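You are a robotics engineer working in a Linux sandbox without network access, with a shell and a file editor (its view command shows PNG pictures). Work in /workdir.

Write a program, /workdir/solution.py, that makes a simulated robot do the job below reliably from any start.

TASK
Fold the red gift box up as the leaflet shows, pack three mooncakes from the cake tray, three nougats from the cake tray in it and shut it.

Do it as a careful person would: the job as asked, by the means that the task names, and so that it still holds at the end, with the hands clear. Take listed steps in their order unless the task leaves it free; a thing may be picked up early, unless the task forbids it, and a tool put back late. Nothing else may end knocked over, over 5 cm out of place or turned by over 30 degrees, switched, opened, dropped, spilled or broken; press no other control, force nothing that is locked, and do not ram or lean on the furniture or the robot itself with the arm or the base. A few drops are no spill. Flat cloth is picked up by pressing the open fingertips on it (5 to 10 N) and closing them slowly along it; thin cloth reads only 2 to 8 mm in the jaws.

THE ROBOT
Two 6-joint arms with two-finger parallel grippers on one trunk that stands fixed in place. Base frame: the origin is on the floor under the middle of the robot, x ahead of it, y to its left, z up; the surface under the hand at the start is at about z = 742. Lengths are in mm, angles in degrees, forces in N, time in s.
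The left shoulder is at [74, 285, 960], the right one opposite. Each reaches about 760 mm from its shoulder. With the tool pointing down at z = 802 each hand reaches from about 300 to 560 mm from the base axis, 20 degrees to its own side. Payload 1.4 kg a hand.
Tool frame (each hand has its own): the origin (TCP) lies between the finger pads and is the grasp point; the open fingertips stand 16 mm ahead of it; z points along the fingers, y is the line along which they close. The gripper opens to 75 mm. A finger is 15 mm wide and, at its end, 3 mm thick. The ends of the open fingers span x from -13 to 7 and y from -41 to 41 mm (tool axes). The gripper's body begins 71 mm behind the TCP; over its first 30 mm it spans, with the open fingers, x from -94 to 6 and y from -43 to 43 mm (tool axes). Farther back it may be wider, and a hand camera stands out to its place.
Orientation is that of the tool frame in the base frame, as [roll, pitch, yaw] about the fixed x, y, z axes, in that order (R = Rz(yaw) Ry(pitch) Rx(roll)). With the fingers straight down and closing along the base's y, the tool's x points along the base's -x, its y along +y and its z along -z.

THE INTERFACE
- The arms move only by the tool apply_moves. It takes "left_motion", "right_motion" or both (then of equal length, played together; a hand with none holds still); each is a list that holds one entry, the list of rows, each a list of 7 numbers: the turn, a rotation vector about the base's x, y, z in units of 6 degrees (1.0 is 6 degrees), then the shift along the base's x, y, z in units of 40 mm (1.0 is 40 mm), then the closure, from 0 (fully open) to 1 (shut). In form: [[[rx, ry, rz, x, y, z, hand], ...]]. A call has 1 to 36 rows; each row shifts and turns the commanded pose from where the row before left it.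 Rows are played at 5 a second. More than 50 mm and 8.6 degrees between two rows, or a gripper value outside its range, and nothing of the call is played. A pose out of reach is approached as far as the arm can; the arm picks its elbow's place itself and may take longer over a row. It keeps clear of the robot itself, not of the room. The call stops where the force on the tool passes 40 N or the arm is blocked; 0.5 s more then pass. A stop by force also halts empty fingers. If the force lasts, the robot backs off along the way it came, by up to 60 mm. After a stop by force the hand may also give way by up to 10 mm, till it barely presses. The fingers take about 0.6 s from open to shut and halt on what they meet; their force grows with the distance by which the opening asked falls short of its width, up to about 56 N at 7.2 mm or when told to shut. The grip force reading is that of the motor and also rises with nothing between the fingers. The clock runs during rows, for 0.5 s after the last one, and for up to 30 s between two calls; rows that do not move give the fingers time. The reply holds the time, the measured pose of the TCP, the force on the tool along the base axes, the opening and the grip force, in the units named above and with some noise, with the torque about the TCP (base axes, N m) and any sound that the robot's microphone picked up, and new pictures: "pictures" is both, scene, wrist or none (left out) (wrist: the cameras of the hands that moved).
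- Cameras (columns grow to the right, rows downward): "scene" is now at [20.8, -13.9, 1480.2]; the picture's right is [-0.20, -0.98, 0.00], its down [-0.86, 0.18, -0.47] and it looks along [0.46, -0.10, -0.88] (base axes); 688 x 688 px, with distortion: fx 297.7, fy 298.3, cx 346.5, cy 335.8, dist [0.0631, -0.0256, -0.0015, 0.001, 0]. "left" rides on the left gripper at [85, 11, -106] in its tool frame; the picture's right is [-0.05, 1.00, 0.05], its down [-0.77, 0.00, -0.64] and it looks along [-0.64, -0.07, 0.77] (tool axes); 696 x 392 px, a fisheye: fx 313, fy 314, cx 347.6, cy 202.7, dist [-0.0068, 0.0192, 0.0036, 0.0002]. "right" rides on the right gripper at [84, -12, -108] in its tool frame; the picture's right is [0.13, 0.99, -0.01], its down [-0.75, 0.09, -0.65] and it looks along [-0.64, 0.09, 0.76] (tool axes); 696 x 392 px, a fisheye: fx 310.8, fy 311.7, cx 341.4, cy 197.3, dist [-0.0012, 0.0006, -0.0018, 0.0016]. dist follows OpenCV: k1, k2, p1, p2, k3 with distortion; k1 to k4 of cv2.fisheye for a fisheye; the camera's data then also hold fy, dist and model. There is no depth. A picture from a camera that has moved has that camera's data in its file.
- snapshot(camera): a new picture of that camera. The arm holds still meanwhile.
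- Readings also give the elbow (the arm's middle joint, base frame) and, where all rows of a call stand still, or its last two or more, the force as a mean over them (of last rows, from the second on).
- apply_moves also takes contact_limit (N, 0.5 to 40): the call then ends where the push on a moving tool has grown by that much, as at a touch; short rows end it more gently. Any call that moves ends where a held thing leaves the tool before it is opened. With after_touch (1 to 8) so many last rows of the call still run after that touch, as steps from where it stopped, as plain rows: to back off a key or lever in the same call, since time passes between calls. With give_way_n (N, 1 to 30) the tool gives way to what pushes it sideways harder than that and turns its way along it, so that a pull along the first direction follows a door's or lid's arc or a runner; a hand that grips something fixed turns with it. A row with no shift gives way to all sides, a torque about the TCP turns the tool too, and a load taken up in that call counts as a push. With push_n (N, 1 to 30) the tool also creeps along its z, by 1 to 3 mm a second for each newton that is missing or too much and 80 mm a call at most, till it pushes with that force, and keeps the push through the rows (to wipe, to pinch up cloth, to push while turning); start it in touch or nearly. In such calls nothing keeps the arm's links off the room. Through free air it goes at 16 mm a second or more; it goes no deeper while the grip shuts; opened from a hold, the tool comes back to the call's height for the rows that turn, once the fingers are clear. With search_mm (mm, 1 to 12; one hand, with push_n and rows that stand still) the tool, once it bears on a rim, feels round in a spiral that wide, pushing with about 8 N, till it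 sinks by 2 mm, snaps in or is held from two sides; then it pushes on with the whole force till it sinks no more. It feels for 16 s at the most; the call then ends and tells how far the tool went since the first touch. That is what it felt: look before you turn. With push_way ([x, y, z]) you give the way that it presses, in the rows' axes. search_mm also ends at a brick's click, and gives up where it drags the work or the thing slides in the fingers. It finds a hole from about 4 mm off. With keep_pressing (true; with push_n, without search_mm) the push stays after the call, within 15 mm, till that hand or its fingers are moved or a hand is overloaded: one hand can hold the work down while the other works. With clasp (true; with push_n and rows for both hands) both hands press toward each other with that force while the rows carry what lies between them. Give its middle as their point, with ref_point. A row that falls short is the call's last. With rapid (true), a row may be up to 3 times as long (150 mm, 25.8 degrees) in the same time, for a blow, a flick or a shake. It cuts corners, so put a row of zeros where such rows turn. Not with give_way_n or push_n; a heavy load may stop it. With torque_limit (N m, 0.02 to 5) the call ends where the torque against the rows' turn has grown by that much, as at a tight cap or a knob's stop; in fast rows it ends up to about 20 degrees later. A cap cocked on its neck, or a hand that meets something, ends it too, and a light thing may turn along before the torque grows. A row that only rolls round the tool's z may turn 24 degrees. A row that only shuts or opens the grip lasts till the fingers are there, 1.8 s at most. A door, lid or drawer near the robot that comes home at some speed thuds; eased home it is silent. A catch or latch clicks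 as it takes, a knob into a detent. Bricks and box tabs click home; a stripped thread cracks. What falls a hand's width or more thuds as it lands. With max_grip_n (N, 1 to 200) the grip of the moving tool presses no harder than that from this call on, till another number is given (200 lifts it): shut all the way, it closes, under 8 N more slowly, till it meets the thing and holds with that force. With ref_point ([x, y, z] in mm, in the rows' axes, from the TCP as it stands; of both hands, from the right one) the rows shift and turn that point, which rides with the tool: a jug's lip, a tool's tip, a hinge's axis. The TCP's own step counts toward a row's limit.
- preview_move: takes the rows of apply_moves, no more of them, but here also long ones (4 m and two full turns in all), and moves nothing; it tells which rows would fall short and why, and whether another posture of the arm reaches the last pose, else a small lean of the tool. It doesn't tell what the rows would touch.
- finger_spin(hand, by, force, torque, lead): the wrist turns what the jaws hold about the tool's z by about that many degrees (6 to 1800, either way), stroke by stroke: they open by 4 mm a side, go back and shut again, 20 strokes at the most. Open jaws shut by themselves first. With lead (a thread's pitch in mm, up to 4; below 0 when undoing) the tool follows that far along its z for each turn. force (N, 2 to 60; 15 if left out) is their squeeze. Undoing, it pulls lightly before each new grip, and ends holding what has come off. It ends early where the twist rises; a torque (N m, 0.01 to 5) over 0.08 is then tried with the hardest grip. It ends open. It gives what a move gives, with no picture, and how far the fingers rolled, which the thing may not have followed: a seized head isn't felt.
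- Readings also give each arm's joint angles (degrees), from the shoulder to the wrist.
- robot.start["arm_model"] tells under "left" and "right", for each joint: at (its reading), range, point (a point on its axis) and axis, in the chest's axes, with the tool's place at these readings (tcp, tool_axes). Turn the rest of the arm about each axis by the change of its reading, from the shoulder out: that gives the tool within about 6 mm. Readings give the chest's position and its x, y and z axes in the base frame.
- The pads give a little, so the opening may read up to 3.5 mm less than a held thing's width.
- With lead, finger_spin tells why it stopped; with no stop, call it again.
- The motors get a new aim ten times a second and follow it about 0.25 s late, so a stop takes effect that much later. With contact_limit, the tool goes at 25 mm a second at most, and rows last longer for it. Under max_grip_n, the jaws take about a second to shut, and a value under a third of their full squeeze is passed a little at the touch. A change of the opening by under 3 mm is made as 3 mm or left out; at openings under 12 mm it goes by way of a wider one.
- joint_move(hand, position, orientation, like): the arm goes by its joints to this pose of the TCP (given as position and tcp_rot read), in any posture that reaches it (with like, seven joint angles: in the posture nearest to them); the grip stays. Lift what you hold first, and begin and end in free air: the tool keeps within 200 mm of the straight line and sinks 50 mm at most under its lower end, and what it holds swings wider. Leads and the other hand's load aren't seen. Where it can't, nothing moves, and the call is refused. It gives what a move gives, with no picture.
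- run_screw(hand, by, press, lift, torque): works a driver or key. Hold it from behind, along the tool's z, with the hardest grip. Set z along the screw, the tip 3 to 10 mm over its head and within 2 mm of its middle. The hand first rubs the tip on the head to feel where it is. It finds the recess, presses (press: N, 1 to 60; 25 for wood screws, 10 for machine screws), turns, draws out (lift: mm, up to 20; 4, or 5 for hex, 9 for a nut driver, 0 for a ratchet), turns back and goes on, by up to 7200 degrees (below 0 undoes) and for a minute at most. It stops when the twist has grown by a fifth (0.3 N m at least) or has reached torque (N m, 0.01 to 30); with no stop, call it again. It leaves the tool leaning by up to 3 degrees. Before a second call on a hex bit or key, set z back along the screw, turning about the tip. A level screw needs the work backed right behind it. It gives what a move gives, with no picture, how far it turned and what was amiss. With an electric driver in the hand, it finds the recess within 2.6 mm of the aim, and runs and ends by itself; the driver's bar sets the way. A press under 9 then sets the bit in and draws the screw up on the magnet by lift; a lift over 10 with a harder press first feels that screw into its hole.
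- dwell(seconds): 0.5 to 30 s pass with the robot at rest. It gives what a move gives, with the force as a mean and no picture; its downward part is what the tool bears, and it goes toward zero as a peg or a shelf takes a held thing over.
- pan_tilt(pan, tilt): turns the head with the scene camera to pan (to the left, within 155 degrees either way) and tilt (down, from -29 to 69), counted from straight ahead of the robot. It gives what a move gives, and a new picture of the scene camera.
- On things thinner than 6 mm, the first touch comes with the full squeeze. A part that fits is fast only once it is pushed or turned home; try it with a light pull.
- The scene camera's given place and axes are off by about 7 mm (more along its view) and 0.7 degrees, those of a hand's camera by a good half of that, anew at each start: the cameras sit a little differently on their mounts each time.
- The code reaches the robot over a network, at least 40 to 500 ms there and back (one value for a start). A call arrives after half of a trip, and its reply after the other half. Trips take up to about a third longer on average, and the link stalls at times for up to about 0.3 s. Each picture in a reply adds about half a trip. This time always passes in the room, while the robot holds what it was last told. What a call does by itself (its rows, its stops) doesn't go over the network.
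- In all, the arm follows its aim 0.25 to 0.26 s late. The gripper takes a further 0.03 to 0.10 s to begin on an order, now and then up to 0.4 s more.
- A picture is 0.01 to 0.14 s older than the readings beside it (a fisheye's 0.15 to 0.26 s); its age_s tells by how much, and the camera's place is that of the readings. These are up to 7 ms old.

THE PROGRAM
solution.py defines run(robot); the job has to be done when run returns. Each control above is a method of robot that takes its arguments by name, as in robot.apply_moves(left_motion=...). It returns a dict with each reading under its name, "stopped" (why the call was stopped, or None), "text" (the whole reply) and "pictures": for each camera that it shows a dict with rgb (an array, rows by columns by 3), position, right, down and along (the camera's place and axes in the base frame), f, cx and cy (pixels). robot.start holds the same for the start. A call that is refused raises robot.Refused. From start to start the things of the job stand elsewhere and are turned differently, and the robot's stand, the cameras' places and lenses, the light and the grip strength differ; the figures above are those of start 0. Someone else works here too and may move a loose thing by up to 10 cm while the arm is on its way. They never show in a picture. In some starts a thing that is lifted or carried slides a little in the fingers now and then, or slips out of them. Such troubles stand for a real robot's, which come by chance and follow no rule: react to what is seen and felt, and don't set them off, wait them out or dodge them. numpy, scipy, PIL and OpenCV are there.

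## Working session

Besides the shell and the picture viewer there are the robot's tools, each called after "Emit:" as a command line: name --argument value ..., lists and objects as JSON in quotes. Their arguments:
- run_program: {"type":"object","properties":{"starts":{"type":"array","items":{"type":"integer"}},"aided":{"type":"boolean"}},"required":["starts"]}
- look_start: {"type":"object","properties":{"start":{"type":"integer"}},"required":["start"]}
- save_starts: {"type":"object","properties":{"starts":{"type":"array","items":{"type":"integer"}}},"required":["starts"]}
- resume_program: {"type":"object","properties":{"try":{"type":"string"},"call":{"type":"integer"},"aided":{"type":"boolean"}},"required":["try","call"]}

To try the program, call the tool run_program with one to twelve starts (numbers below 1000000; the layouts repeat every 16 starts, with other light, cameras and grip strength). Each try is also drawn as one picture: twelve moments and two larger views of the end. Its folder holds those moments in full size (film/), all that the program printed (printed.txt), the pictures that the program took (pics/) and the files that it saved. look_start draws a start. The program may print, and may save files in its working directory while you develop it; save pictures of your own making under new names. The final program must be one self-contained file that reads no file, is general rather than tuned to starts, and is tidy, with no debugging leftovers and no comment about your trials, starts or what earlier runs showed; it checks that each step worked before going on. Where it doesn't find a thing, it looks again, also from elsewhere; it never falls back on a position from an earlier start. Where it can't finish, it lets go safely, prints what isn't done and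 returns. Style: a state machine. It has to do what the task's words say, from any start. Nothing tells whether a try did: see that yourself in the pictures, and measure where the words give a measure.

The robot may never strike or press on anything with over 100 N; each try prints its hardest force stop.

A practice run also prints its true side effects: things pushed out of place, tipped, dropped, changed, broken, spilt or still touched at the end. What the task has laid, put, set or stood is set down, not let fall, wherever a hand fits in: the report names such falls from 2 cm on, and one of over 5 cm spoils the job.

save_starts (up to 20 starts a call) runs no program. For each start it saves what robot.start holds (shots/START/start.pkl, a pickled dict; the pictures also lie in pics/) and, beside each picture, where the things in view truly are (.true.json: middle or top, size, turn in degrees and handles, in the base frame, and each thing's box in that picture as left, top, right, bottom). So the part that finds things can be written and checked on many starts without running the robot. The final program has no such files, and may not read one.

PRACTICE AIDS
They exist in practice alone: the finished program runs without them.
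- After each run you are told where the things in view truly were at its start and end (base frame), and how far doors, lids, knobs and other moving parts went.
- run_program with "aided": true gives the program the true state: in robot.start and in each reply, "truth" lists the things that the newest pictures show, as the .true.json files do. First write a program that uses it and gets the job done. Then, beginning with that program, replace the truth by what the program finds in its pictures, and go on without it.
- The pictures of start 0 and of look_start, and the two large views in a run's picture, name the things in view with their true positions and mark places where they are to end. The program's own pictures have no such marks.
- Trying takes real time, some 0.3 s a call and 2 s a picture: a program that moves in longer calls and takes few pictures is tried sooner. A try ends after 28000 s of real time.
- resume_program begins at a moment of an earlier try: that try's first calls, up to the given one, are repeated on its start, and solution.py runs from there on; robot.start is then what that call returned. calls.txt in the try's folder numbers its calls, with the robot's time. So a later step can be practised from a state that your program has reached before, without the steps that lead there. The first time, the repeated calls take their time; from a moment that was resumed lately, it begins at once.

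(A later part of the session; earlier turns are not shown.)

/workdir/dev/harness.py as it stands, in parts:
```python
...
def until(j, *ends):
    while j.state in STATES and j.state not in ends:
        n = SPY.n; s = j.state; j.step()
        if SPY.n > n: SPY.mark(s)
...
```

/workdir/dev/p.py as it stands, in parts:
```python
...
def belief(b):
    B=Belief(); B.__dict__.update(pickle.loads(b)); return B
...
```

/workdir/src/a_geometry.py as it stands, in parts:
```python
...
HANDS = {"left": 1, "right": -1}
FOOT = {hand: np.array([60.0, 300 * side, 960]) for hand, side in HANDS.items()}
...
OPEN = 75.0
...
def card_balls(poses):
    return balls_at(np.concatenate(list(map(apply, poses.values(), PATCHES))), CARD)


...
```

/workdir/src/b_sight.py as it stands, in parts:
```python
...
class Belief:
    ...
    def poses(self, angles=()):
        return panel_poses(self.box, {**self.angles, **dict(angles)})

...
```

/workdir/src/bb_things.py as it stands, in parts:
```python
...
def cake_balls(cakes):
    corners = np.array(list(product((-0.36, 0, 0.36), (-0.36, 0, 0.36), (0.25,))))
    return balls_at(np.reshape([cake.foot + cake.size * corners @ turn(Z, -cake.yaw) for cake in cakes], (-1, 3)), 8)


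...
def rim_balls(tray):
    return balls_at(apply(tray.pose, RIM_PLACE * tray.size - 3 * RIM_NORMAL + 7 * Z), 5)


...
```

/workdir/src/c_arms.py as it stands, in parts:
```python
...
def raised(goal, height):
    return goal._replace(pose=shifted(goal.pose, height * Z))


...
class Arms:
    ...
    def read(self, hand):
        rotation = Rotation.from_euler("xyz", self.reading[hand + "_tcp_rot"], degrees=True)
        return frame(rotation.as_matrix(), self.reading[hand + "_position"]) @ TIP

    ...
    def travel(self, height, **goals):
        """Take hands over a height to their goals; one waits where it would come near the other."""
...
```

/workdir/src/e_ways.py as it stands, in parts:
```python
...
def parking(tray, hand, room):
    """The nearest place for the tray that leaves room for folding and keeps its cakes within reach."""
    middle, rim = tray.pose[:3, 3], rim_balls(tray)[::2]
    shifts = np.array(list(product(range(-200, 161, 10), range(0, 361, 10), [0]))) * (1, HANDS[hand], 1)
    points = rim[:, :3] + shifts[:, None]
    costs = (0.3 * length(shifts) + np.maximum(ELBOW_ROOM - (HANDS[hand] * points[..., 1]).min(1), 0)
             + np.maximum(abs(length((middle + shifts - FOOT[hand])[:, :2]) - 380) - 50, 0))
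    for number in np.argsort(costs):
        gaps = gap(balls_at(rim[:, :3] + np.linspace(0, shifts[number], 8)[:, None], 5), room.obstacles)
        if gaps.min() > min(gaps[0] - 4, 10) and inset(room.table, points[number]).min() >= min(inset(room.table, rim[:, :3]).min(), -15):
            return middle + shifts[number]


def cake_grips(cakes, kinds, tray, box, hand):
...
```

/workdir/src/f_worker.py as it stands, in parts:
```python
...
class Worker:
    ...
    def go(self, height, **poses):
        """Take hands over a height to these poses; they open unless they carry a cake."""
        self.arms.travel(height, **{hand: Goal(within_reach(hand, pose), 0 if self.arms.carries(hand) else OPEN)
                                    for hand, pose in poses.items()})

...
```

```bash
cd /workdir && cat src/f_worker.py
```

```text
# ---------------------------------------------------------------- working at the table

AWAY = {hand: frame(attitude(75 * side, 15), (130, 620 * side, 1000)) for hand, side in HANDS.items()}
WORKPLACE = np.array([405, 0])  # where both hands reach best


class Worker:
    """Keeps track of what is on the table, moves it about, and teams the hands up on the box."""

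    def __init__(self, robot):
        self.robot, self.belief = robot, Belief()
        self.arms = Arms(robot, self.belief)
        self.table = self.tray = self.actor = self.holder = self.hold = None
        self.clutter, self.cakes, self.packed = NOTHING, [], []

    @property
    def level(self):
        return self.belief.box[2, 3] - CARD / 2

    @property
    def headroom(self):
        return self.level + standing(self.belief.angles)[:, 2].max(initial=40) + 25

    @property
    def room(self):
        return Room(self.table, np.r_[self.clutter, rim_balls(self.tray), cake_balls(self.cakes)])

    @property
    def room_for_tray(self):
        return Room(self.table, np.r_[self.clutter, card_balls(self.belief.poses())])

    @property
    def server(self):
        """The hand on the tray's side of the box."""
        return "left" if self.tray.pose[1, 3] > self.belief.box[1, 3] else "right"

    def go(self, height, **poses):
        """Take hands over a height to these poses; they open unless they carry a cake."""
        self.arms.travel(height, **{hand: Goal(within_reach(hand, pose), 0 if self.arms.carries(hand) else OPEN)
                                    for hand, pose in poses.items()})

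    def look(self, camera):
        return self.belief.place(self.arms.view(camera))

    def overview(self, attempt):
        """A picture of the whole table; each attempt turns the head another way."""
        self.go(max(self.headroom, 900), **AWAY)
        self.robot.pan_tilt(pan=(20, 0, -20)[attempt % 3], tilt=62)
        return self.locate()

    def locate(self):
        """A picture of the scene, by which the box is found again if it has gone elsewhere."""
        view, box = self.look("scene"), self.belief.box
        pose = view.find_card(self.belief.angles, box)
        if pose is not box:
            self.belief.expect_box(pose, 15)
        return view

    def calibrate(self):
        """Learn the errors of the arms from looks at the flat box in different postures."""
        for hand in HANDS:
            foot = np.r_[FOOT[hand][:2], self.level]
            for reach, spin, height in ((380, 0, 190), (480, -70, 110), (480, 70, 110), (500, 0, 70)):
                line = self.belief.box[:3, 3] - foot
                place = foot + min(length(line), reach) * unit(line) - 60 * heading(bearing(line) + spin) + height * Z
                self.go(0, **{**AWAY, hand: frame(attitude(bearing(line) + spin), place)})
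                view = self.arms.view(hand)
                if hand in self.belief.mount or self.belief.find_mount(view):
                    self.belief.update([view, self.locate()])
            if hand not in self.belief.mount:
                raise Trouble("a hand's camera does not show its fingertips")

    def survey(self, name="floor", *choices):
        """Look where the box is, from beside one of its panels, and which of each choice of states it is in."""
        belief = self.belief
        x, y, _ = apply(belief.poses()[name], PANELS[name].corners.mean(0))
        x, z = max(x - 90, 290), max(self.level + 160, self.headroom)
        self.go(self.headroom, **{hand: frame(attitude(-25 * side, 10), (x, side * np.clip(side * y + 160, -60, 520), z))
                                  for hand, side in HANDS.items()})
        views = [self.locate(), *map(self.look, HANDS)]
        belief.loosen(5)
        doubt = belief.covariance
        for states in choices:
            belief.update(views)
            belief.covariance = doubt
            belief.find_folds(views, states)
        if belief.update(views) < 0.5:
            belief.loosen(20)
            raise Trouble("the box does not look as expected")

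    def glance(self, *hands):
        """Check with the hands' cameras that the box is where it was, and learn how the hands stand to it."""
        views, belief = list(map(self.look, hands)), self.belief
        before = belief.mean.copy(), belief.covariance.copy()
        belief.loosen(2)
        if belief.update(views) < 0.5:
            belief.mean, belief.covariance = before
            raise Trouble("the box is not where it was")
        return views

    def see_cakes(self, view):
        """Note the loose cakes that a picture shows; those that it cannot show are taken to be where they were."""
        packed = [apply(self.belief.box, cake.foot) for cake in self.packed]
        hidden = [cake for cake in self.cakes if sample(view.clear, view.project(cake_balls([cake])[:, :3])).mean() < 0.8]
        self.cakes = []
        for cake in find_cakes(view, self.level + TRAY_FLOOR) + hidden:
            if all(length(cake.foot - foot) > 36 for foot in packed + [known.foot for known in self.cakes]):
                self.cakes.append(cake)

    def see_tray(self, view):
        """Find the tray and its cakes in a picture: where it was, among the cakes, or else farther off."""
        self.see_cakes(view)
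        middles = [np.median([cake.foot for cake in self.cakes], 0)] if self.cakes else []
        middles = [self.tray.pose[:3, 3]] + middles if self.tray else middles
        for spread, middle in product((40, 120), middles):
            tray = fit_tray(view, np.r_[middle[:2], self.level], self.cakes, spread)
            if tray.match > 0.3:
                self.tray = tray
                return
        raise Trouble("the tray is not in sight")

    def view_from_above(self, point):
        hand = self.server
        aim = azimuth(hand, point)
        self.go(self.headroom, **{hand: frame(attitude(aim), np.r_[point[:2], self.level + 150] - 70 * heading(aim))})
        return self.look(hand)

    def move(self, step, settle=0, options=(), **paths):
        """Move hands through goals of the box frame."""
        self.arms.move(step, settle, options, **{hand: [placed(self.belief.box, goal) for goal in goals]
                                                 for hand, goals in paths.items()})

    def touch(self, **goals):
        return self.arms.touch(**{hand: placed(self.belief.box, goal) for hand, goal in goals.items()})

    def at_rest(self, hand):
        """The goal, in the box frame, at which a hand stays where it is without pushing."""
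        return Goal(np.linalg.inv(self.belief.box) @ self.arms.pose(hand))

    def lift(self, *hands):
        self.move(10, **{hand: [raised(self.at_rest(hand), height) for height in (0, 20)] for hand in hands})

    def hover(self, ways):
        """Bring the hands over their first goals for a last look."""
        goals = {hand: Goal(*way.goals[0][:2]) for hand, way in ways.items()}
        self.arms.travel(self.headroom, **{hand: placed(self.belief.box, raised(goal, max(70 - goal.pose[2, 3], 15)))
                                           for hand, goal in goals.items()})
        self.glance(*ways)

    def fits(self, target, room):
        """Whether the box can slide straight to a pose and stand there safely."""
        card = card_balls(panel_poses(np.eye(4), self.belief.angles))[:, :3]
        gaps = gap(balls_at(apply(blend(self.belief.box, target, np.linspace(0, 1, 6)), card), CARD), room.obstacles)
        return gaps.min() > min(gaps[0] - 2, 15) and inset(room.table, apply(target, [(0, 0, 0), (0, 150, 0)])).min() > 70

    def better_place(self, works):
        """A pose that suits these pieces of work so much better that the box is worth sliding there, and how to slide it."""
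        box, room = self.belief.box, self.room
        yaw = bearing(box[:, 0])
        turns = {0, *(spin for spin in np.array([-15, 0, 15]) - wrapped(yaw, 180) if abs(spin) > 6)}
        targets = [(0, box)]
        for x, y, spin in product(range(320, 500, 20), range(-150, 271, 30), turns):
            target = frame(turn(Z, yaw + spin), (x, y, box[2, 3]))
            effort = 20 + 0.08 * length(apply(target, (0, 30, 0))[:2] - WORKPLACE) + 15 * bool(spin) + 0.2 * abs(spin)
            targets.append((effort, target))
        best, choice = 250, None
        for cost, target in sorted(targets, key=lambda option: option[0]):
            for work in works:
                cost += plan(work, target, room, best - cost).cost if cost < best - 1 else 0
            if cost < best - 3 and target is box:
                best, choice = cost, (box, None)
            elif cost < best - 3 and self.fits(target, room):
                ways = plan(sliding(self.belief.angles, np.linalg.inv(box) @ target, cake_balls(self.packed)), box, room).ways
                if not ways:  # turn it only once it is there
                    target = frame(box[:3, :3], target[:3, 3])
                    if length(target[:3, 3] - box[:3, 3]) > 40 and self.fits(target, room):
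                        ways = plan(sliding(self.belief.angles, np.linalg.inv(box) @ target, cake_balls(self.packed)), box, room).ways
                if ways:
                    best, choice = cost, (target, ways)
        if not choice:
            raise Trouble("there is no place where the hands have room for this")
        return choice

    def slide(self, target, ways):
        self.hover(ways)
        paths, heights = {}, self.touch(**{hand: way.goals[0] for hand, way in ways.items()})
        for hand, way in ways.items():
            pull = 3 * unit(way.goals[-1].pose[:3, 3] - way.goals[0].pose[:3, 3])
            paths[hand] = [raised(goal, heights[hand])._replace(force=goal.force + pull * (number > 0))
                           for number, goal in enumerate(way.goals)]
        self.move(12, **paths)
        lags = {hand: (path[-1].pose - self.at_rest(hand).pose)[:3, 3] * (1, 1, 0) for hand, path in paths.items()}
        self.move(12, **{hand: [path[-1]._replace(pose=shifted(path[-1].pose, lags[hand]))] for hand, path in paths.items()})
        self.lift(*ways)
        self.belief.expect_box(target, 10)
        self.survey()

    def make_room(self, *works):
        """Slide the box until it stands well for these pieces of work."""
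        for _ in range(3):
            target, ways = self.better_place(works)
            if not ways:
                break
            self.slide(target, ways)

    def team_up(self, work, *later):
        """Hold the box down with one hand and bring the other over the start of its stroke; tell what they chose."""
        self.make_room(work, *later)
        ways = plan(work, self.belief.box, self.room).ways
        if not ways:
            raise Trouble("the hands have no room to work together")
        self.hover(ways)
        self.actor, self.holder = ways
        press = ways[self.holder].goals[0]
        self.hold = raised(press, self.touch(**{self.holder: press})[self.holder])
        self.move(5, **{self.holder: [self.hold]})
        return [way.choice for way in ways.values()]

    def stroke(self, goals, step=8):
        """Move the working hand while the holding hand takes up its push."""
        braces = [self.hold._replace(force=self.hold.force - goal.force * (0.55, 0.55, 0)) for goal in goals]
        try:
            self.move(step, **{self.actor: goals, self.holder: braces})
        except Trouble as trouble:
            if "held thing" not in str(trouble):  # card that gives way between the fingers is reported so
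                raise

    def prise(self, crease, hook):
        """Press a pad against the cut edge of a flat panel, and lift that by friction until it stays ajar."""
        height = self.touch(**{self.actor: beside_panel(crease, hook)})[self.actor]
        goals = [raised(prising(crease, hook, angle), height) for angle in np.r_[-1:7, 8:16:2, 16:41:4]]
        for part in (goals[:8], goals[8:]):
            self.stroke(part, 45)
            if (part[-1].pose - self.at_rest(self.actor).pose)[:3, 3] @ crease.flat > 26:
                raise Trouble("the fingertip slipped off the card's edge")
        self.stroke([on_panel(crease, hook, 36, 0, 0), beside_panel(crease, hook, 14, 25)], 20)

    def bend(self, name, target, seconds=8):
        """Bend a panel up from the table to an angle, and keep it there for its crease to set."""
        hook, _ = self.team_up(creasing(self.belief.angles, name, target))
        crease, start = Crease(self.belief.angles, name), self.belief.angles[name]
        if start < 16:
            self.prise(crease, hook)
            start = 10
        self.stroke([beside_panel(crease, hook, 10, start, 8)], 10)
        goals = [on_panel(crease, hook, angle, 9) for angle in np.linspace(start + 2, target, 13)]
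        self.stroke(goals, 12)
        self.belief.expect_fold(name, SET * target)
        self.arms.wait(seconds)
        back = [on_panel(crease, hook, angle, 9, 0) for angle in np.linspace(target - 10, 0.5 * target, 6)]
        self.stroke(back + [raised(back[-1], 25)], 12)
        self.lift(self.holder)

    def drag_tray(self, place):
        """Pinch the tray's rim and draw it over the table to a place."""
        arms, hand, tray = self.arms, self.server, self.tray
        shift = (place - tray.pose[:3, 3]) * (1, 1, 0)
        ways = plan(Work(Ways(rim_grips(tray, shift), cake_balls(self.cakes), [hand])), np.eye(4), self.room_for_hand).ways
        if not ways:
            raise Trouble("the tray's rim is out of reach")
        arms.travel(self.headroom, **{hand: raised(ways[hand].goals[0], 90)._replace(opening=OPEN)})
        self.see_tray(self.look(hand))
        if length(self.tray.pose[:3, 3] - tray.pose[:3, 3]) > 25:
            raise Trouble("the tray is not where it was")
        grip = on_rim(self.tray, *ways[hand].choice)
        arms.move(25, 1, **{hand: [raised(grip, 30)]})
        pose = raised(grip, arms.touch(**{hand: grip})[hand] + 1.5).pose
        arms.move(10, 5, dict(max_grip_n=25), **{hand: [Goal(pose), Goal(pose, 0)]})
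        arms.move(12, 2, **{hand: [Goal(shifted(pose, share * shift + 2 * Z), 0, 1.5 * unit(shift)) for share in np.linspace(0, 1, 6)]})
        end = arms.pose(hand)
        arms.move(10, 3, dict(max_grip_n=200), **{hand: [Goal(end), Goal(end, 22)]})
        self.lift(hand)
        self.tray = self.tray._replace(pose=shifted(self.tray.pose, (end - pose)[:3, 3] * (1, 1, 0)))

    @property
    def room_for_hand(self):
        card = card_balls(self.belief.poses())
        return Room(self.table, np.r_[self.clutter, card[card[:, 2] > self.level + 10]])

    def let_go(self):
        """Ease off, open the fingers a little unless they carry a cake, and lift them."""
        hands = [hand for hand in HANDS if not self.arms.carries(hand)]
        goals = {hand: [self.at_rest(hand)._replace(opening=max(self.arms.opening[hand], 22))] for hand in hands}
        self.move(12, 2, dict(max_grip_n=200), **goals)
        self.lift(*hands)
```

```bash
cd /workdir && cat src/g_job.py
```

```text
# ---------------------------------------------------------------- the job

SIDES = [name for name in FOLDS if name.endswith("side")]
EARS = sorted((name for name in FOLDS if name.endswith("ear")), key=lambda name: "front" in name)
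LID_PANELS = {"left lid wing": (93, 87), "right lid wing": (93, 87), "lid flap": (83, 76)}  # wanted and least angle at rest
PER_KIND = 3
CAKE_GRIP = 4
GRIP_HEIGHT = 5


def any_angle(name):
    return [{name: angle} for angle in range(0, 130, 3)]


def front(wall, knee):
    top = max(0.4 * knee, knee - 115)
    return {"front wall": wall, "wall top": top, "inner wall": knee - top}


FRONTS = [front(wall, knee) for wall in (0, 4, *range(10, 91, 8)) for knee in (*range(0, 50, 5), *range(50, 180, 15))]
LIDS = [{"back wall": wall, "lid": lid} for wall in range(0, 91, 8) for lid in range(0, 91, 6) if lid < wall + 40]


class Job(Worker):
    """The states of the job. Each first checks whether its aim is met, works on it if not, and names the next state."""

    def __init__(self, robot):
        super().__init__(robot)
        self.state = self.interrupted = "find box"
        self.visits = Counter()
        self.home = self.carried = None
        self.latched = False

    def find_box(self):
        if self.belief.update([self.overview(self.visits[self.state])]) < 0.5:
            self.belief.loosen(20)
            raise Trouble("the flat box is not in sight")
        self.calibrate()
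        return "find tray"

    def find_tray(self):
        view = self.overview(self.visits[self.state])
        self.see_tray(view)
        self.table = find_table(view, np.array([self.tray.pose[:3, 3], self.belief.box[:3, 3]]))
        self.clutter = find_clutter(view, self.level, np.r_[card_balls(self.belief.poses()), cake_balls(self.cakes)])
        return "clear tray"

    def clear_tray(self):
        place = parking(self.tray, self.server, self.room_for_tray)
        if length(place - self.tray.pose[:3, 3]) < 25 or self.visits[self.state] > 3:
            return "raise sides"
        self.see_tray(self.view_from_above(self.tray.pose[:3, 3]))
        start = self.tray.pose[:3, 3]
        self.drag_tray(place)
        self.home = start if self.home is None else self.home
        self.see_tray(self.view_from_above(self.tray.pose[:3, 3]))
        return "clear tray"

    def raise_sides(self):
        names = [name for name in SIDES if self.belief.angles[name] < 68]
        if not names:
            return "tuck ears"
        self.bend(names[0], 140)
        self.survey(names[0], any_angle(names[0]))
        return "raise sides"

    def tuck_ears(self, target=138):
        names = [name for name in EARS if self.belief.angles[name] < 72]
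        if not names:
            return "bend knee"
        name = names[0]
        rotation, _ = self.team_up(tucking(self.belief.angles, name, target))
        crease, start = Crease(self.belief.angles, name), self.belief.angles[name]
        self.stroke([on_ear(crease, rotation, start, 9)], 15)
        for angles in np.linspace(start, target, 15).reshape(3, -1):
            self.stroke([on_ear(crease, rotation, angle) for angle in angles], 12)
        self.belief.expect_fold(name, SET * target + 4)
        self.arms.wait(6)
        self.stroke([raised(on_ear(crease, rotation, target - 25, 1), height) for height in (0, 45)]
                    + [raised(on_side(crease, rotation, 28), height) for height in (35, 0)], 15)
        self.stroke([on_side(crease, rotation, 0)])
        self.stroke([raised(on_side(crease, rotation, 16), height) for height in (0, 35)], 15)
        self.lift(self.holder)
        self.survey(name, any_angle(name))
        return "tuck ears"

    def bend_knee(self):
        """The two creases between the front wall and the inner wall only bend while the wall still lies flat."""
        angles = self.belief.angles
        if angles["wall top"] + angles["inner wall"] > 22:
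            return "roll front"
        for name, angle in front(0, 0).items():
            self.belief.expect_fold(name, angle, 3)
        self.bend("inner wall", 54 + 8 * self.visits[self.state], 1)
        for name, angle in front(2, 33).items():
            self.belief.expect_fold(name, angle)
        self.survey("front wall", FRONTS)
        return "bend knee"

    def roll_front(self):
        if self.latched:
            return "crease lid"
        arms, angles = self.arms, self.belief.angles
        wall, knee = angles["front wall"], angles["wall top"] + angles["inner wall"]
        place, _ = self.team_up(rolling(angles))
        if wall < 40:
            goals = paddling(*place, wall, knee)
            self.stroke(goals, 12)
            arms.wait(6)
            self.stroke([Goal(shifted(goals[-1].pose, 60 * place[0].flat + height * Z)) for height in (0, 40)], 15)
            wall, knee = ROLL[0][:2]
        if knee < 150:
            self.stroke([on_front(*place, wall, knee, 62, room=12)], 15)
            for stage in (stage for stage in ROLL if sum(stage[:2]) >= wall + knee):
                self.stroke([on_front(*place, *stage)], 10)
                for _ in range(8):  # the ears slowly give way under the inner wall
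                    if arms.force(self.actor)[2] > 22:
                        arms.wait(3)
        for stage in ((25, 12, 0), (25, 12, -12), (25, 12), (25,)):
            self.stroke([astride(*place, *stage)], 10)
        for height in range(20, -14, -2):
            if "click" in arms.heard or arms.force(self.actor)[2] > 32:
                break
            self.stroke([astride(*place, height)], 10)
        arms.wait(2)
        self.latched = "click" in arms.heard
        end = self.at_rest(self.actor)._replace(opening=30)
        self.stroke([end, end, raised(end, 60)], 20)
        self.lift(self.holder)
        for name in [*SIDES, *EARS[2:], *front(0, 0)]:
            self.belief.expect_fold(name, 89, 2)
        self.survey("front wall", *[] if self.latched else [FRONTS])
        return "roll front"

    def crease_lid(self):
        """The wings and the flap are creased while the table still backs the lid."""
        names = [name for name, (_, least) in LID_PANELS.items() if self.belief.angles[name] < least]
        if not names:
            return "raise back"
        name, angle = names[0], self.belief.angles[names[0]]
        wanted = LID_PANELS[name][0]
        self.bend(name, min((wanted + (wanted - angle) * (angle > 65)) / SET, 172))
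        self.survey(name, any_angle(name))
        return "crease lid"

    def raise_back(self):
        angles = self.belief.angles
        if angles["back wall"] > 16:
            return "find cakes"
        grip, _ = self.team_up(hoisting(angles), shutting({**angles, "back wall": 27}))
        self.stroke([on_wing(*grip, angles["back wall"], 40)])
        self.move(10, 5, dict(max_grip_n=15), **{self.actor: [on_wing(*grip, angles["back wall"], 0)]})
        for angle in range(10, 71, 15):
            self.stroke([on_wing(*grip, angle, 0, 1)])
        self.belief.expect_fold("back wall", 27)
        self.arms.wait(6)
        self.stroke([on_wing(*grip, 55, 0, 0.5), on_wing(*grip, 34, 0)])
        end = on_wing(*grip, 34, 40)
        self.move(10, 3, dict(max_grip_n=200), **{self.actor: [end]})
        self.stroke([Goal(shifted(end.pose, (0, -25, 50)))], 20)
        self.lift(self.holder)
        self.survey("back wall", LIDS)
        return "raise back"

    def missing(self):
        return [kind for kind in KINDS if sum(cake.kind == kind for cake in self.packed) < PER_KIND]

    def find_cakes(self):
        self.make_room(shutting(self.belief.angles), packing(self.belief.box, self.server))
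        self.see_tray(self.overview(self.visits[self.state]))
        if not any(cake.kind in self.missing() for cake in self.cakes):
            raise Trouble("no more cakes are in sight")
        return "take cake"

    def take_cake(self):
        arms, hand = self.arms, self.server
        if not self.missing():
            return "shut lid"
        feet = [cake.foot for cake in self.cakes if cake.kind in self.missing()]
        if feet:
            self.see_cakes(self.view_from_above(np.mean(feet, 0)))
        grips = list(cake_grips(self.cakes, self.missing(), self.tray, self.belief.box, hand))
        ways = grips and plan(Work(Ways(grips, hands=[hand])), np.eye(4), self.room_for_hand).ways
        if not ways:
            return "find cakes"
        cake, yaw = ways[hand].choice
        arms.travel(self.level + 90, **{hand: at_cake(cake.foot, yaw, 50, OPEN)})
        seen = fit_cake(self.look(hand), cake, 20)
        if seen.match < 0.5 or abs(wrapped(seen.yaw - yaw, 90)) > 20:
            return "find cakes"
        at = partial(at_cake, seen.foot, yaw + wrapped(seen.yaw - yaw, 90))
        arms.move(15, 1, **{hand: [at(30, seen.size + 15)]})
        height = arms.touch(**{hand: at(3, None)})[hand] + 1.5 + GRIP_HEIGHT
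        arms.move(10, 6, dict(max_grip_n=CAKE_GRIP), **{hand: [at(height, None), at(height, None), at(height, 0)]})
        if abs(arms.width(hand) - seen.size) > 7:
            arms.move(10, 3, **{hand: [at(height, seen.size + 15)]})
            raise Trouble("the fingers did not close on the cake")
        self.carried = seen._replace(size=arms.width(hand) + 1)
        self.cakes = [known for known in self.cakes if known is not cake]
        arms.move(12, **{hand: [at(height + 32, 0)]})
        return "place cake"

    def place_cake(self):
        arms, hand, cake = self.arms, self.server, self.carried
        if not arms.carries(hand):
            return "find cakes"
        ahead = np.sign(self.belief.box[0, 0]) * X
        place = cell(cake.kind, (1 - sum(known.kind == cake.kind for known in self.packed)) * (cake.size + 3) * ahead[0])
        over = placed(self.belief.box, at_cake(place, bearing(ahead), 70, 0))
        track = balls_at(np.linspace(arms.tip(hand), over.pose[:3, 3], 12), 75)
        card = card_balls(self.belief.poses())
        beneath = gap((card * (1, 1, 0, 1))[:, None], track * (1, 1, 0, 1)) < 0
        arms.travel(card[beneath, 2].max() + 20, **{hand: over})
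        view, = self.glance(hand)
        held = fit_cake(self.belief.place(view), cake._replace(foot=arms.tip(hand) - GRIP_HEIGHT * Z), 12, 0.5)
        if held.match < 0.3 or not arms.carries(hand):
            raise Trouble("the cake has slipped")
        offset = (held.foot - arms.tip(hand)) @ self.belief.box[:3, 0] * X
        self.move(10, 1, **{hand: [at_cake(place - offset - back * ahead, bearing(ahead), GRIP_HEIGHT + height, 0)
                                   for back, height in ((6, 55), (6, 12), (6, 4), (0, 3), (0, 0.5))]})
        end = self.at_rest(hand)._replace(opening=arms.width(hand) + 8)
        self.move(8, 3, **{hand: [end]})
        self.move(15, **{hand: [raised(end, 70)]})
        seen = fit_cake(self.look(hand), cake._replace(foot=apply(self.belief.box, place)), 20, 0.5)
        foot = apply(np.linalg.inv(self.belief.box), seen.foot)
        if seen.match < 0.35 or length(foot - place) > 14 or abs(foot[0]) + seen.size / 2 > 89:
            return "find cakes"
        self.packed.append(seen._replace(foot=foot, yaw=0))
        return "take cake"

    def shut_lid(self):
        wall, lid = self.belief.angles["back wall"], self.belief.angles["lid"]
        if wall + lid > 173:
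            return "clear box"
        place, guide = self.team_up(shutting(self.belief.angles))
        guides = [on_ridge(*guide, *stage) for stage in GUIDE]
        self.stroke([on_lid(*place, wall, lid, *stage) for stage in ((0, 12), (40, 8), (40,))], 15)
        for stage in SWING:
            self.stroke([on_lid(*place, *stage)], 15)
        self.arms.wait(4)
        self.move(6, 1, **{self.holder: [self.at_rest(self.holder), *guides[1:4]]})
        for stage in TUCK:
            self.move(8, **{self.actor: [on_lid(*place, *stage)]})
        self.move(10, **{self.holder: guides[4:]})
        for stage in (*SEAT, *((*SEAT[-1], 0, down) for down in (2, 5, 10))):
            self.move(8, 3, **{self.actor: [on_lid(*place, *stage)]})
        self.move(10, **{self.actor: [on_lid(*place, *SEAT[-1], room) for room in (1, 30)]})
        self.arms.wait(3)
        for name in LIDS[0]:
            self.belief.expect_fold(name, 88)
        self.belief.find_folds([self.look("scene")], LIDS)
        self.survey("floor", LIDS)
        return "shut lid"

    def clear_box(self):
        """Push the box out of the way by which the tray goes back."""
        if self.home is None:
            return "done"
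        self.see_tray(self.overview(self.visits[self.state]))
        lane = np.concatenate([rim_balls(self.tray)[::2] + np.r_[share * (self.home - self.tray.pose[:3, 3]), 0]
                               for share in np.linspace(0, 1, 8)])
        card = card_balls(self.belief.poses())
        if gap(card, lane) > 12:
            return "return tray"
        box, options = self.belief.box, []
        for normal, distance in product((X, Y, -X, -Y), range(20, 361, 20)):
            target = box @ frame(origin=distance * normal)
            moved = card + np.r_[(target - box)[:3, 3], 0]
            if self.fits(target, self.room) and inset(self.table, moved[:, :3]).min() > -20:
                options += shoves(normal, distance, 0.1 * distance + 5 * max(30 - gap(moved, lane), 0))
        ways = options and plan(Work(Ways(options)), box, self.room).ways
        if not ways:
            raise Trouble("the box cannot be pushed clear of the tray's place")
        (hand, way), = ways.items()
        self.hover(ways)
        self.move(15, **{hand: way.goals[:1]})
        self.move(10, 1, **{hand: way.goals[1:]})
        self.belief.expect_box(box @ frame(origin=way.choice), 10)
        self.survey()
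        return "clear box"

    def return_tray(self):
        self.see_tray(self.view_from_above(self.tray.pose[:3, 3]))
        if length(self.home - self.tray.pose[:3, 3]) < 25:
            return "done"
        self.drag_tray(self.home)
        return "return tray"

    def recover(self):
        """After a trouble: let go, look at the box afresh, and take up the state that was interrupted."""
        self.let_go()
        if len(self.belief.mount) == len(HANDS):
            doubtful = {"raise sides": map(any_angle, SIDES), "tuck ears": map(any_angle, EARS), "bend knee": [FRONTS],
                        "roll front": [FRONTS] * (not self.latched), "crease lid": map(any_angle, LID_PANELS),
                        "raise back": [LIDS], "shut lid": [LIDS]}
            self.survey("floor", *doubtful.get(self.interrupted, []))
        return "place cake" if any(map(self.arms.carries, HANDS)) else self.interrupted

    def step(self):
        """Run the present state once."""
        self.visits[self.state] += 1
        if self.visits[self.state] > STATES[self.state].visits:
            self.state = "stuck"
            return
        if self.state != "recover":
            self.interrupted = self.state
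        try:
            self.state = STATES[self.state].act(self)
        except (Trouble, self.robot.Refused) as trouble:
            print(f"{self.state}: {trouble}")
            self.state = "recover"

    def finish(self):
        self.go(max(self.headroom, 900), **AWAY)
        print(self.state)


State = namedtuple("State", "act visits")
STATES = {
    "find box": State(Job.find_box, 4),
    "find tray": State(Job.find_tray, 4),
    "clear tray": State(Job.clear_tray, 5),
    "raise sides": State(Job.raise_sides, 8),
    "tuck ears": State(Job.tuck_ears, 10),
    "bend knee": State(Job.bend_knee, 5),
    "roll front": State(Job.roll_front, 5),
    "crease lid": State(Job.crease_lid, 10),
    "raise back": State(Job.raise_back, 5),
    "find cakes": State(Job.find_cakes, 9),
    "take cake": State(Job.take_cake, 16),
    "place cake": State(Job.place_cake, 16),
    "shut lid": State(Job.shut_lid, 5),
    "clear box": State(Job.clear_box, 6),
    "return tray": State(Job.return_tray, 6),
    "recover": State(Job.recover, 16),
}


def run(robot):
    job = Job(robot)
    while job.state in STATES:
        job.step()
    job.finish()
```

```bash
cd /workdir && cat dev/harness.py dev/fake.py dev/b.py dev/full.py dev/p.py dev/l.sh; cat dev/feas.py dev/scenes.py
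```

```text
# ================= dev harness
import pickle, base64, traceback, zlib, time as _time, sys as _sys
np.set_printoptions(precision=1, suppress=True, linewidth=170)
LOG = open('log.txt', 'w')
def say(*a): _print(*a, file=LOG, flush=True)
_print = print
def print(*a): say('  !!', *a)
def ab(n): return {'lid': 'lid'}.get(n, ''.join(w[0] for w in n.split()))
def I(v): return '(' + ','.join('%.0f' % x for x in np.ravel(v)) + ')'
def PB(b): return I([*b[:2, 3], bearing(b[:, 0])])
class Spy:
    def __init__(s, r, n): s.r = r; s.n = n; s.start = r.start; s.Refused = r.Refused; s.log = []; s.T = {}; s.said = {}; s.job = None; s.last = r.start; s.truth(r.start)
    def truth(s, r):
        o = ''
        for t in r.get('truth') or []:
            n = t['name'].replace('red gift box ', ''); s.T[n] = t
            v = round(t['now']) if 'now' in t else (*map(int, t['centre']), int(t['yaw']), t['tilt']) if n in ('red gift box', 'cake tray') else 0
            if v != s.said.get(n, 0): s.said[n] = v; o += ' %s=%s' % (ab(n), str(v).replace(' ', ''))
        return o
    def __getattr__(s, name):
        def call(**k):
            r = getattr(s.r, name)(**k); s.n += 1
            if name == 'preview_move': return r
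            s.last = {**s.last, **r}
            o = ''
            f = lambda v: ' '.join('%.0f' % x for x in v)
            for h in HANDS:
                if h + '_motion' in k and s.job:
                    A = s.job.arms; A.reading = r
                    o += ' %s[%s] F(%s) w%.0f' % (h[0], ' '.join('%.1f' % x for x in apply(np.linalg.inv(s.job.belief.box), A.tip(h))), f(r[h + '_contact_force']), r[h + '_gripper_width'])
            for l in r['text'].split('\n'):
                if l and not l.startswith(('time_s', 'left_', 'right_', 'chest', 'head pan', 'left joints allow', 'right joints allow', 'taken', 'stops so far')): o += ' !' + l[:260]
            o += s.truth(r)
            if o: say('#%d' % s.n + o)
            pics = {c: dict(p, rgb=cv2.imencode('.jpg', np.asarray(p['rgb']), [1, 96, cv2.IMWRITE_JPEG_SAMPLING_FACTOR, cv2.IMWRITE_JPEG_SAMPLING_FACTOR_444])[1]) for c, p in (r.get('pictures') or {}).items()}
            s.log.append(dict(n=s.n, name=name, args=k, r={**s.last, 'pictures': pics}, T=dict(s.T), B=pickle.dumps(s.job.belief.__dict__) if pics else None))
            return r
        return call
    def mark(s, tag):
        j = s.job
        say('== %s @%d t=%.0f cpu=%.0f' % (tag, s.n, s.last['time_s'], _time.process_time()))
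        flat = lambda v: ('NT', type(v).__name__, tuple(v)) if hasattr(v, '_fields') else [flat(x) for x in v] if type(v) is list else v
        open('cp%d.pkl' % s.n, 'wb').write(pickle.dumps((s.n, j.belief.__dict__, j.arms.command, j.arms.opening, {k: flat(v) for k, v in j.__dict__.items() if k not in ('arms', 'belief', 'robot')})))
def unflat(v): return globals()[v[1]](*v[2]) if type(v) is tuple and len(v) == 3 and type(v[0]) is str and v[0] == 'NT' else [unflat(x) for x in v] if type(v) is list else v
def wrap(owner, name, after):
    f = owner[name] if type(owner) is dict else getattr(owner, name)
    def g(*a, **k):
        r = None
        try:
            r = f(*a, **k); return r
        finally: after(r, *a, **k)
    owner.__setitem__(name, g) if type(owner) is dict else setattr(owner, name, g)
AG = [0]; SAID = {}
def _upd(r, B, views): AG[0] = r or 0; SPY.log[-1].setdefault('fits', []).append((None, pickle.dumps(B.__dict__), [v.camera for v in views]))
def _fit(tag):
    def f(r, j, *a, **k):
        A = j.belief.angles; T = SPY.T; b = T.get('red gift box')
        say('   %s %.2f' % (tag, AG[0]), *([PB(j.belief.box) + ('e' + I([*(j.belief.mean[:3] - b['centre']), wrapped(j.belief.mean[3] - b['yaw'])]) if b else '')] * (tag != 'gl')),
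            *['%s=%.0f' % (ab(n), A[n]) + ('(%.0f)' % T[n]['now'] if n in T and abs(T[n]['now'] - A[n]) > 2 else '') for n in FOLDS
              if tag != 'gl' and (abs(A[n] - SAID.get(n, 0)) > 4 or (n in T and abs(T[n]['now'] - A[n]) > 8))])
        if tag != 'gl': SAID.update(A)
    return f
def _ch(c): return I([x for x in c if np.ndim(x) == 0 and not isinstance(x, Crease)]) if np.ndim(c[0]) == 0 else ''
def _lean(w): return '%.0f' % np.degrees(np.arccos(-w.goals[0].pose[2, 2].clip(-1, 1)))
def _tray(r, j, *a):
    t = SPY.T.get('cake tray')
    if j.tray: say('   tray', PB(j.tray.pose) + I(j.tray.size[:2]), '%.2f' % j.tray.match, 'e' + I(j.tray.pose[:2, 3] - t['centre'][:2]) if t else '', ''.join(sorted(c.kind[0] for c in j.cakes)))
def _cake(r, view, guess, spread, *a):
    if r and _sys._getframe(2).f_code.co_name != 'find_cakes':
        T = [t for t in SPY.last.get('truth') or [] if t['name'] == r.kind]; t = min(T, key=lambda t: length(r.foot - t['centre']), default=None)
        say('   cake', r.kind[0], I(r.foot - guess.foot), '%.0f %.2f' % (r.size, r.match), 'e' + I([*(r.foot - t['centre'])[:2], wrapped(r.yaw - t['yaw'], 90)]) if t else '')
def instrument():
    wrap(Belief, 'update', _upd); wrap(Worker, 'survey', _fit('sv')); wrap(Worker, 'glance', _fit('gl')); wrap(Worker, 'calibrate', _fit('cal'))
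    wrap(Worker, 'hover', lambda r, j, ways: say('   ways', *[h[0] + _ch(w.choice) + _lean(w) for h, w in ways.items()]))
    wrap(Worker, 'better_place', lambda r, j, works: r and r[1] and say('   slide', PB(r[0])))
    wrap(Worker, 'see_tray', _tray); wrap(globals(), 'fit_cake', _cake)
def until(j, *ends):
    while j.state in STATES and j.state not in ends:
        n = SPY.n; s = j.state; j.step()
        if SPY.n > n: SPY.mark(s)
def main(j): until(j); say('END', j.state); j.finish()
def run(robot):
    global SPY
    st = pickle.loads(zlib.decompress(base64.b64decode(STATE))) if STATE else None
    SPY = Spy(robot, st[0] if st else 0); j = SPY.job = Job(SPY); instrument()
    if st: j.belief.__dict__.update(st[1]); j.arms.command, j.arms.opening = st[2:4]; j.__dict__.update({k: unflat(v) for k, v in st[4].items()})
    try: main(j)
    except Exception: say("EXC " + "".join(traceback.format_exc().splitlines(1)[-1:])[:300] + " ".join(f"{f.name}:{f.lineno}" for f in traceback.extract_tb(_sys.exc_info()[2])))
    finally:
        SPY.mark('end'); pickle.dump(SPY.log, open('out2.pkl', 'wb'))
# kinematic dry run of solution.py on stored overview pictures, assuming every step works: fake.py [starts]
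import sys,os,pickle,time,glob; KS=sys.argv[1:] or ['17']; os.makedirs('/workdir/tmp/f'+KS[0],exist_ok=True); os.chdir('/workdir/tmp/f'+KS[0])
exec(compile(open('/workdir/solution.py').read(),'/workdir/solution.py','exec'))
class Fake:
    Refused=OSError
    def __init__(s,k):
        s.start=pickle.load(open('/workdir/shots/%d/start.pkl'%(int(k)%16),'rb')); s.r=dict(s.start,text=''); s.warned=set()
        L=pickle.load(open((glob.glob(f'/workdir/runs/077_start{k}')+glob.glob(f'/workdir/runs/09*_start{k}'))[0]+'/out2.pkl','rb'))
        p=[e for e in L if 'scene' in e['r']['pictures']][0]['r']['pictures']['scene']; s.pic=dict(s.start['pictures'],scene=dict(p,rgb=cv2.imdecode(p['rgb'],1)))
        if STATE:
            st=pickle.loads(zlib.decompress(base64.b64decode(STATE)))
            for h in HANDS:
                T=st[2][h]@np.linalg.inv(TIP); s.r[h+'_position']=T[:3,3]; s.r[h+'_tcp_rot']=Rotation.from_matrix(T[:3,:3]).as_euler('xyz',degrees=True)
            s.start=dict(s.r)
    def warn(s,what,*a):
        if (SPY.n,what) not in s.warned: s.warned.add((SPY.n,what)); say('  ',what,[f.name for f in traceback.extract_stack() if f.name not in('g','call','move','apply_moves','warn')][-2:],*a)
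    def apply_moves(s,**k):
        hs=[h for h in HANDS if h+'_motion' in k]; j=SPY.job; names=[f.name for f in traceback.extract_stack()]
        card=j.room_for_hand.obstacles if 'travel' in names else NOTHING
        for i in range(len(k[hs[0]+'_motion'][0])):
            B={}
            for h in HANDS:
                row=np.array(k[h+'_motion'][0][i]) if h in hs else np.r_[np.zeros(6),1-s.r[h+'_gripper_width']/75]; assert length(row[:3])*6<8.6 and length(row[3:6])*40<50
                s.r[h+'_position']=s.r[h+'_position']+row[3:6]*40; s.r[h+'_gripper_width']=max(75*(1-row[6]),47*(j.state in('take cake','place cake')))
                R=Rotation.from_rotvec(row[:3]*6,degrees=True)*Rotation.from_euler('xyz',s.r[h+'_tcp_rot'],degrees=True); s.r[h+'_tcp_rot']=R.as_euler('xyz',degrees=True)
                P=Posture(h,frame(R.as_matrix(),s.r[h+'_position'])@TIP); B[h]=P.balls(s.r[h+'_gripper_width'])
                if P.margin<1: s.warn('UNREACH',h,I(P.pose[:3,3]),I(P.angles))
                if deck_gap(B[h])<3 and abs(P.pose[1,3])<450: s.warn('DECK',h,I(P.pose[:3,3]),I(deck_gap(B[h])))
                if gap(B[h],card)<-2 and i>2 and h in hs: s.warn('HIT',h,I(P.pose[:3,3]),I(gap(B[h],card)))
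            if gap(*B.values())<8: s.warn('ARMS',I(gap(*B.values())))
        return dict(s.r,pictures=None,text='heard: click' if j.state=='roll front' and k[hs[0]+'_motion'][0][-1][6]==1-10.5/75 else '')
    def dwell(s,**k): return dict(s.r,pictures=None)
    pan_tilt=dwell
    def snapshot(s,camera): return dict(text='',pictures={camera:s.pic[camera]})
_u=Belief.update; Belief.update=lambda s,v:_u(s,v) if not s.mount else 1
Arms.force=lambda s,h:np.array([0,0,19.])
_aim=Arms.aim; Arms.aim=lambda s,h,g:_aim(s,h,g._replace(force=np.zeros(3)))
Belief.find_folds=lambda *a:0
Belief.find_mount=lambda s,v:s.mount.setdefault(v.camera,np.zeros(3)) is not None
_f=View.find_card; View.find_card=lambda s,a,b:b if SPY.job.belief.mount else _f(s,a,b)
_t=Worker.see_tray; Worker.see_tray=lambda j,v:j.table or _t(j,v)
_c=Worker.see_cakes; Worker.see_cakes=lambda j,v:j.table or _c(j,v)
_k=fit_cake; fit_cake=lambda v,g,*a:g._replace(match=1) if SPY.job.table else _k(v,g,*a)
_i=instrument
for k in KS:
    LOG=open('log.txt','w'); t=time.time(); run(Fake(k)); instrument=lambda:0
    _print(k,'cpu %.0f'%(time.time()-t),' '.join(l.strip() if not l.startswith('==') else '|'+ab(l[3:l.index('@')]) for l in open('log.txt') if not l.startswith(('#','   sv','   gl','   cake','   ways','   tray'))).replace(' |','|').replace('|tc|pc','.')[:int(os.environ.get('W',900))])
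# b.py exp [run call] : sources + harness + experiment -> solution.py ;  b.py final : sources only
import sys,glob,base64,zlib
s=''.join(open(f).read() for f in sorted(glob.glob('/workdir/src/*.py')))
if sys.argv[1]!='final':
    st=''
    if len(sys.argv)>2:
        d=sorted(glob.glob(f'/workdir/runs/{int(sys.argv[2]):03d}_*'))[0]; st=base64.b64encode(zlib.compress(open(f'{d}/cp{sys.argv[3]}.pkl','rb').read())).decode()
    s+=open('/workdir/dev/harness.py').read()+f'STATE={st!r}\n'+open(f'/workdir/dev/{sys.argv[1]}.py').read()
compile(s,'s','exec'); open('/workdir/solution.py','w').write(s)

# p.py run call[-call][:cams] ... [-s scale] [-o overlay] [-z zoom on tips]
exec(open('/workdir/dev/t.py').read())
def load2(n):
    L=pickle.load(open(sorted(glob.glob(f'/workdir/runs/{int(n):03d}_*'))[0]+'/out2.pkl','rb'))
    for e in L:
        for p in e['r']['pictures'].values(): p['rgb']=cv2.imdecode(p['rgb'],1)
    return L
def belief(b):
    B=Belief(); B.__dict__.update(pickle.loads(b)); return B
if __name__=='__main__' and len(sys.argv)>2:
    a=sys.argv[1:]; sc=.7; ov='-o' in a; zo='-z' in a; a=[x for x in a if x not in('-o','-z')]
    if '-s' in a: k=a.index('-s'); sc=float(a[k+1]); a=a[:k]
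    L=load2(a[0]); ims=[];lab=[]
    for s in a[1:]:
        i,_,c=s.partition(':'); lo,_,hi=i.partition('-'); lo=int(lo); hi=int(hi or lo)
        for k,e in enumerate(L):
            if lo<=e['n']<=hi:
                F=[x['fits'][-1][1] for x in L[k:]+L[k::-1] if 'fits' in x]
                for v in views_of(e['r']):
                    if c and v.camera[0] not in c: continue
                    if ov: im=overlay(belief(F[0]),v,sc,True)
                    else:
                        im=v.picture['rgb']
                        if v.camera=='scene':
                            t=e['T'].get('red gift box'); u=v.project(np.array(t['centre'] if t else [400,100,742])+[20,60,20]); w=int(v.picture['f']*.5); im=cv2.resize(cv2.getRectSubPix(im,(2*w,2*int(w*392/696)),tuple(u)),(696,392),interpolation=cv2.INTER_CUBIC)
                        elif zo: im=cv2.resize(cv2.getRectSubPix(im,(174,98),tuple(v.project(v.postures[v.camera].pose[:3,3])))[::-1,::-1],(696,392),interpolation=cv2.INTER_CUBIC)
                        else: im=im[::-1,::-1]
                        im=cv2.resize(im,None,fx=sc,fy=sc,interpolation=cv2.INTER_AREA if sc<1 else cv2.INTER_CUBIC)
                    ims.append(im); lab.append('%d %s'%(e['n'],v.camera[0]))
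    sheet(ims,min(len(ims),max(1,int(2.1/sc))),labels=lab)
#!/bin/bash
cut -c1-${2:-230} $(ls -d /workdir/runs/$(printf %03d $1)_* | head -1)/log.txt
import sys; A=sys.argv[1:]
exec(open('/workdir/dev/t.py').read())
import time
flat=dict.fromkeys(FOLDS,0.); sides={**flat,'left side':76,'right side':76}; ears={**sides,**{n:85 for n in FOLDS if 'ear' in n}}
knee={**ears,'wall top':12,'inner wall':21}; lat={**ears,**{n:90 for n in FOLDS if 'side' in n or 'front' in n or n in('wall top','inner wall')}}
lid={**lat,'left lid wing':95,'right lid wing':95,'lid flap':84}; up={**lid,'back wall':27}
W={'near':lambda:creasing(flat,'left side',140),'far':lambda:creasing(flat,'right side',140),
 **{ab:(lambda n=n:tucking(sides,n,138)) for ab,n in (('lfe','left front ear'),('lbe','left back ear'),('rfe','right front ear'),('rbe','right back ear'))},
 'knee':lambda:creasing(ears,'inner wall',62),'roll':lambda:rolling(knee),'lw':lambda:creasing(lat,'left lid wing',159),'rw':lambda:creasing(lat,'right lid wing',159),'flap':lambda:creasing({**lid,'lid flap':0},'lid flap',140),
 'bw':lambda:hoisting(lid),'shut':lambda:shutting(up),'rot':lambda:sliding(flat,about(np.array([0,70.,0]),Z,-wrapped(YAW,180) or 10),NOTHING)}
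room=Room(Table(np.array([Y,X]),np.array([-900,100])),NOTHING)
if __name__=='__main__':
  for YAW in map(float,A[0].split(',')):
    names=A[1:] or list(W); ys=range(-150,301,75); xs=range(480,319,-40); cols=[]; t=time.time()
    for n in names:
        w=W[n](); cols.append([''.join((lambda p:'.' if not p.ways else str(min(int(p.cost/10),9)))(plan(w,frame(turn(Z,YAW),(x,y,743)),room)) for y in ys) for x in xs])
    print('%3d '%YAW+' '.join('%-7s'%n for n in names),'%.0fs'%(time.time()-t))
    for i,x in enumerate(xs): print(x,' '.join(c[i] for c in cols))
import sys; ARGS=sys.argv[1:]; sys.argv=sys.argv[:1]
exec(open('/workdir/dev/p.py').read())
def loadd(d):
    L=pickle.load(open(d+'/out2.pkl','rb'))
    for e in L:
        for p in e['r']['pictures'].values(): p['rgb']=cv2.imdecode(p['rgb'],1)
    return L
def scenes(runs=(77,90)):
    for d in sum((sorted(glob.glob(f'/workdir/runs/{n:03d}_*')) for n in runs),[]):
        e=[e for e in loadd(d) if 'scene' in e['r']['pictures']][0]
        yield d.split('start')[1],views_of(e['r'])[0],e
```

```bash
cd /workdir && python - <<'E'
import re
def sub(f,a,b):
    s=open(f).read(); assert s.count(a)==1,(f,a,s.count(a)); open(f,'w').write(s.replace(a,b))
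sub('dev/fake.py',"k[hs[0]+'_motion'][0][-1][6]==1-10.5/75","abs(k[hs[0]+'_motion'][0][-1][6]-1+10.5/75)<1e-3")
sub('src/f_worker.py',"arms.travel(self.headroom, **{hand: raised(ways[hand].goals[0], 90)._replace(opening=OPEN)})","self.go(self.headroom, **{hand: raised(ways[hand].goals[0], 90).pose})")
sub('src/g_job.py',"""        for stage in ((25, 12, 0), (25, 12, -12), (25, 12), (25,)):
""","""        arms.heard = ""
        for stage in ((25, 12, 0), (25, 12, -12), (25, 12), (25,)):
""")
sub('src/e_ways.py',"""            return middle + shifts[number]
""","""            return middle + shifts[number]
    return middle
""")
E
cat > dev/sub.py <<'E'
def sub(f,a,b):
    f='/workdir/'+f; s=open(f).read(); assert s.count(a)==1,(f,a,s.count(a)); open(f,'w').write(s.replace(a,b))
E
python dev/b.py full && (W=2500 python dev/fake.py 17 12 & W=2500 python dev/fake.py 3 4; wait)
```

```text
17 cpu 30 cal 1.00 (427,223,19)|fb|ft|ct|rs|rs|te|te|te slide (340,120,0)|te|bk|rf|rf|rf|rf|rf END stuck !! stuck|e
12 cpu 52 cal 1.00 (456,215,-32) fw=-0 wt=-0 iw=-0 ls=0 lfe=0 lbe=0 rs=-0 rfe=0 rbe=0|fb|ft|ct UNREACH ['hover', 'travel'] right (411,-110,850) (28,10,127,20,77,-117)|rs slide (340,90,-32) ARMS ['make_room', 'slide'] (6) ARMS ['make_room', 'slide'] (-33) ARMS ['slide', 'lift'] (-33) ARMS ['go', 'travel'] (-43)|rs|te|te slide (440,210,-32)|te|te|bk slide (380,120,-32)|rf|rf|rf|rf|rf END stuck !! stuck|e
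3 cpu 37 cal 1.00 (461,239,30)|fb|ft|ct slide (440,180,30) UNREACH ['bend', 'stroke'] right (364,136,792) (56,80,14,81,79,-64)|rs|rs|te|te|te slide (400,180,-15)|te|bk slide (420,60,-15)|rf|rf|rf|rf|rf END stuck !! stuck|e
4 cpu 159 cal 1.00 (475,302,27) fw=0 wt=0 iw=0 ls=0 lfe=0 lbe=0 rs=-0 rfe=-0 rbe=-0|fb|ft|ct !! raise sides: there is no place where the hands have room for this|r !! raise sides: there is no place where the hands have room for this|r !! raise sides: there is no place where the hands have room for this|r !! raise sides: there is no place where the hands have room for this|r !! raise sides: there is no place where the hands have room for this|r !! raise sides: there is no place where the hands have room for this|r !! raise sides: there is no place where the hands have room for this|r !! raise sides: there is no place where the hands have room for this|r END stuck !! stuck|e
```

```bash
cd /workdir && python - <<'E'
exec(open('dev/sub.py').read())
sub('dev/fake.py',"abs(k[hs[0]+'_motion'][0][-1][6]-1+10.5/75)<1e-3","any(abs(k[h+'_motion'][0][-1][6]-1+10.5/75)<1e-3 for h in hs)")
sub('dev/fake.py',"_i=instrument\n","""_i=instrument
def topview(j,name):
    im=np.full((900,1500,3),255,np.uint8); P=lambda p:(int(800-p[1]),int(900-p[0]))
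    for B,c in ((j.clutter,(200,200,200)),(card_balls(j.belief.poses()),(0,0,255)),(rim_balls(j.tray),(0,0,0)),(cake_balls(j.cakes),(0,160,0))):
        for b in B: cv2.circle(im,P(b),int(b[3]),c,-1)
    for n,o in zip(*j.table): cv2.line(im,P(n*o+1500*np.cross(Z,n)),P(n*o-1500*np.cross(Z,n)),(255,0,0),2)
    for h in HANDS: cv2.circle(im,P(FOOT[h]),10,(0,0,0),-1); cv2.circle(im,P(FOOT[h]),490,(0,200,200),1)
    cv2.imwrite('/workdir/tmp/%s.png'%name,cv2.resize(im,None,fx=.5,fy=.5,interpolation=cv2.INTER_AREA))
if os.environ.get('TOP'):
    def main(j): until(j,os.environ['TOP']); topview(j,'top'+k)
""")
E
python dev/b.py full && (TOP="raise sides" python dev/fake.py 12 & TOP="raise sides" python dev/fake.py 4; wait); python - <<'E'
import cv2,numpy as np
cv2.imwrite('/workdir/tmp/a.png',np.hstack([cv2.imread(f'/workdir/tmp/top{k}.png') for k in (12,4)]))
E
```

```text
12 cpu 3 cal 1.00 (456,215,-32)|fb|ft|ct|e
4 cpu 4 cal 1.00 (475,302,27)|fb|ft|ct|e
```

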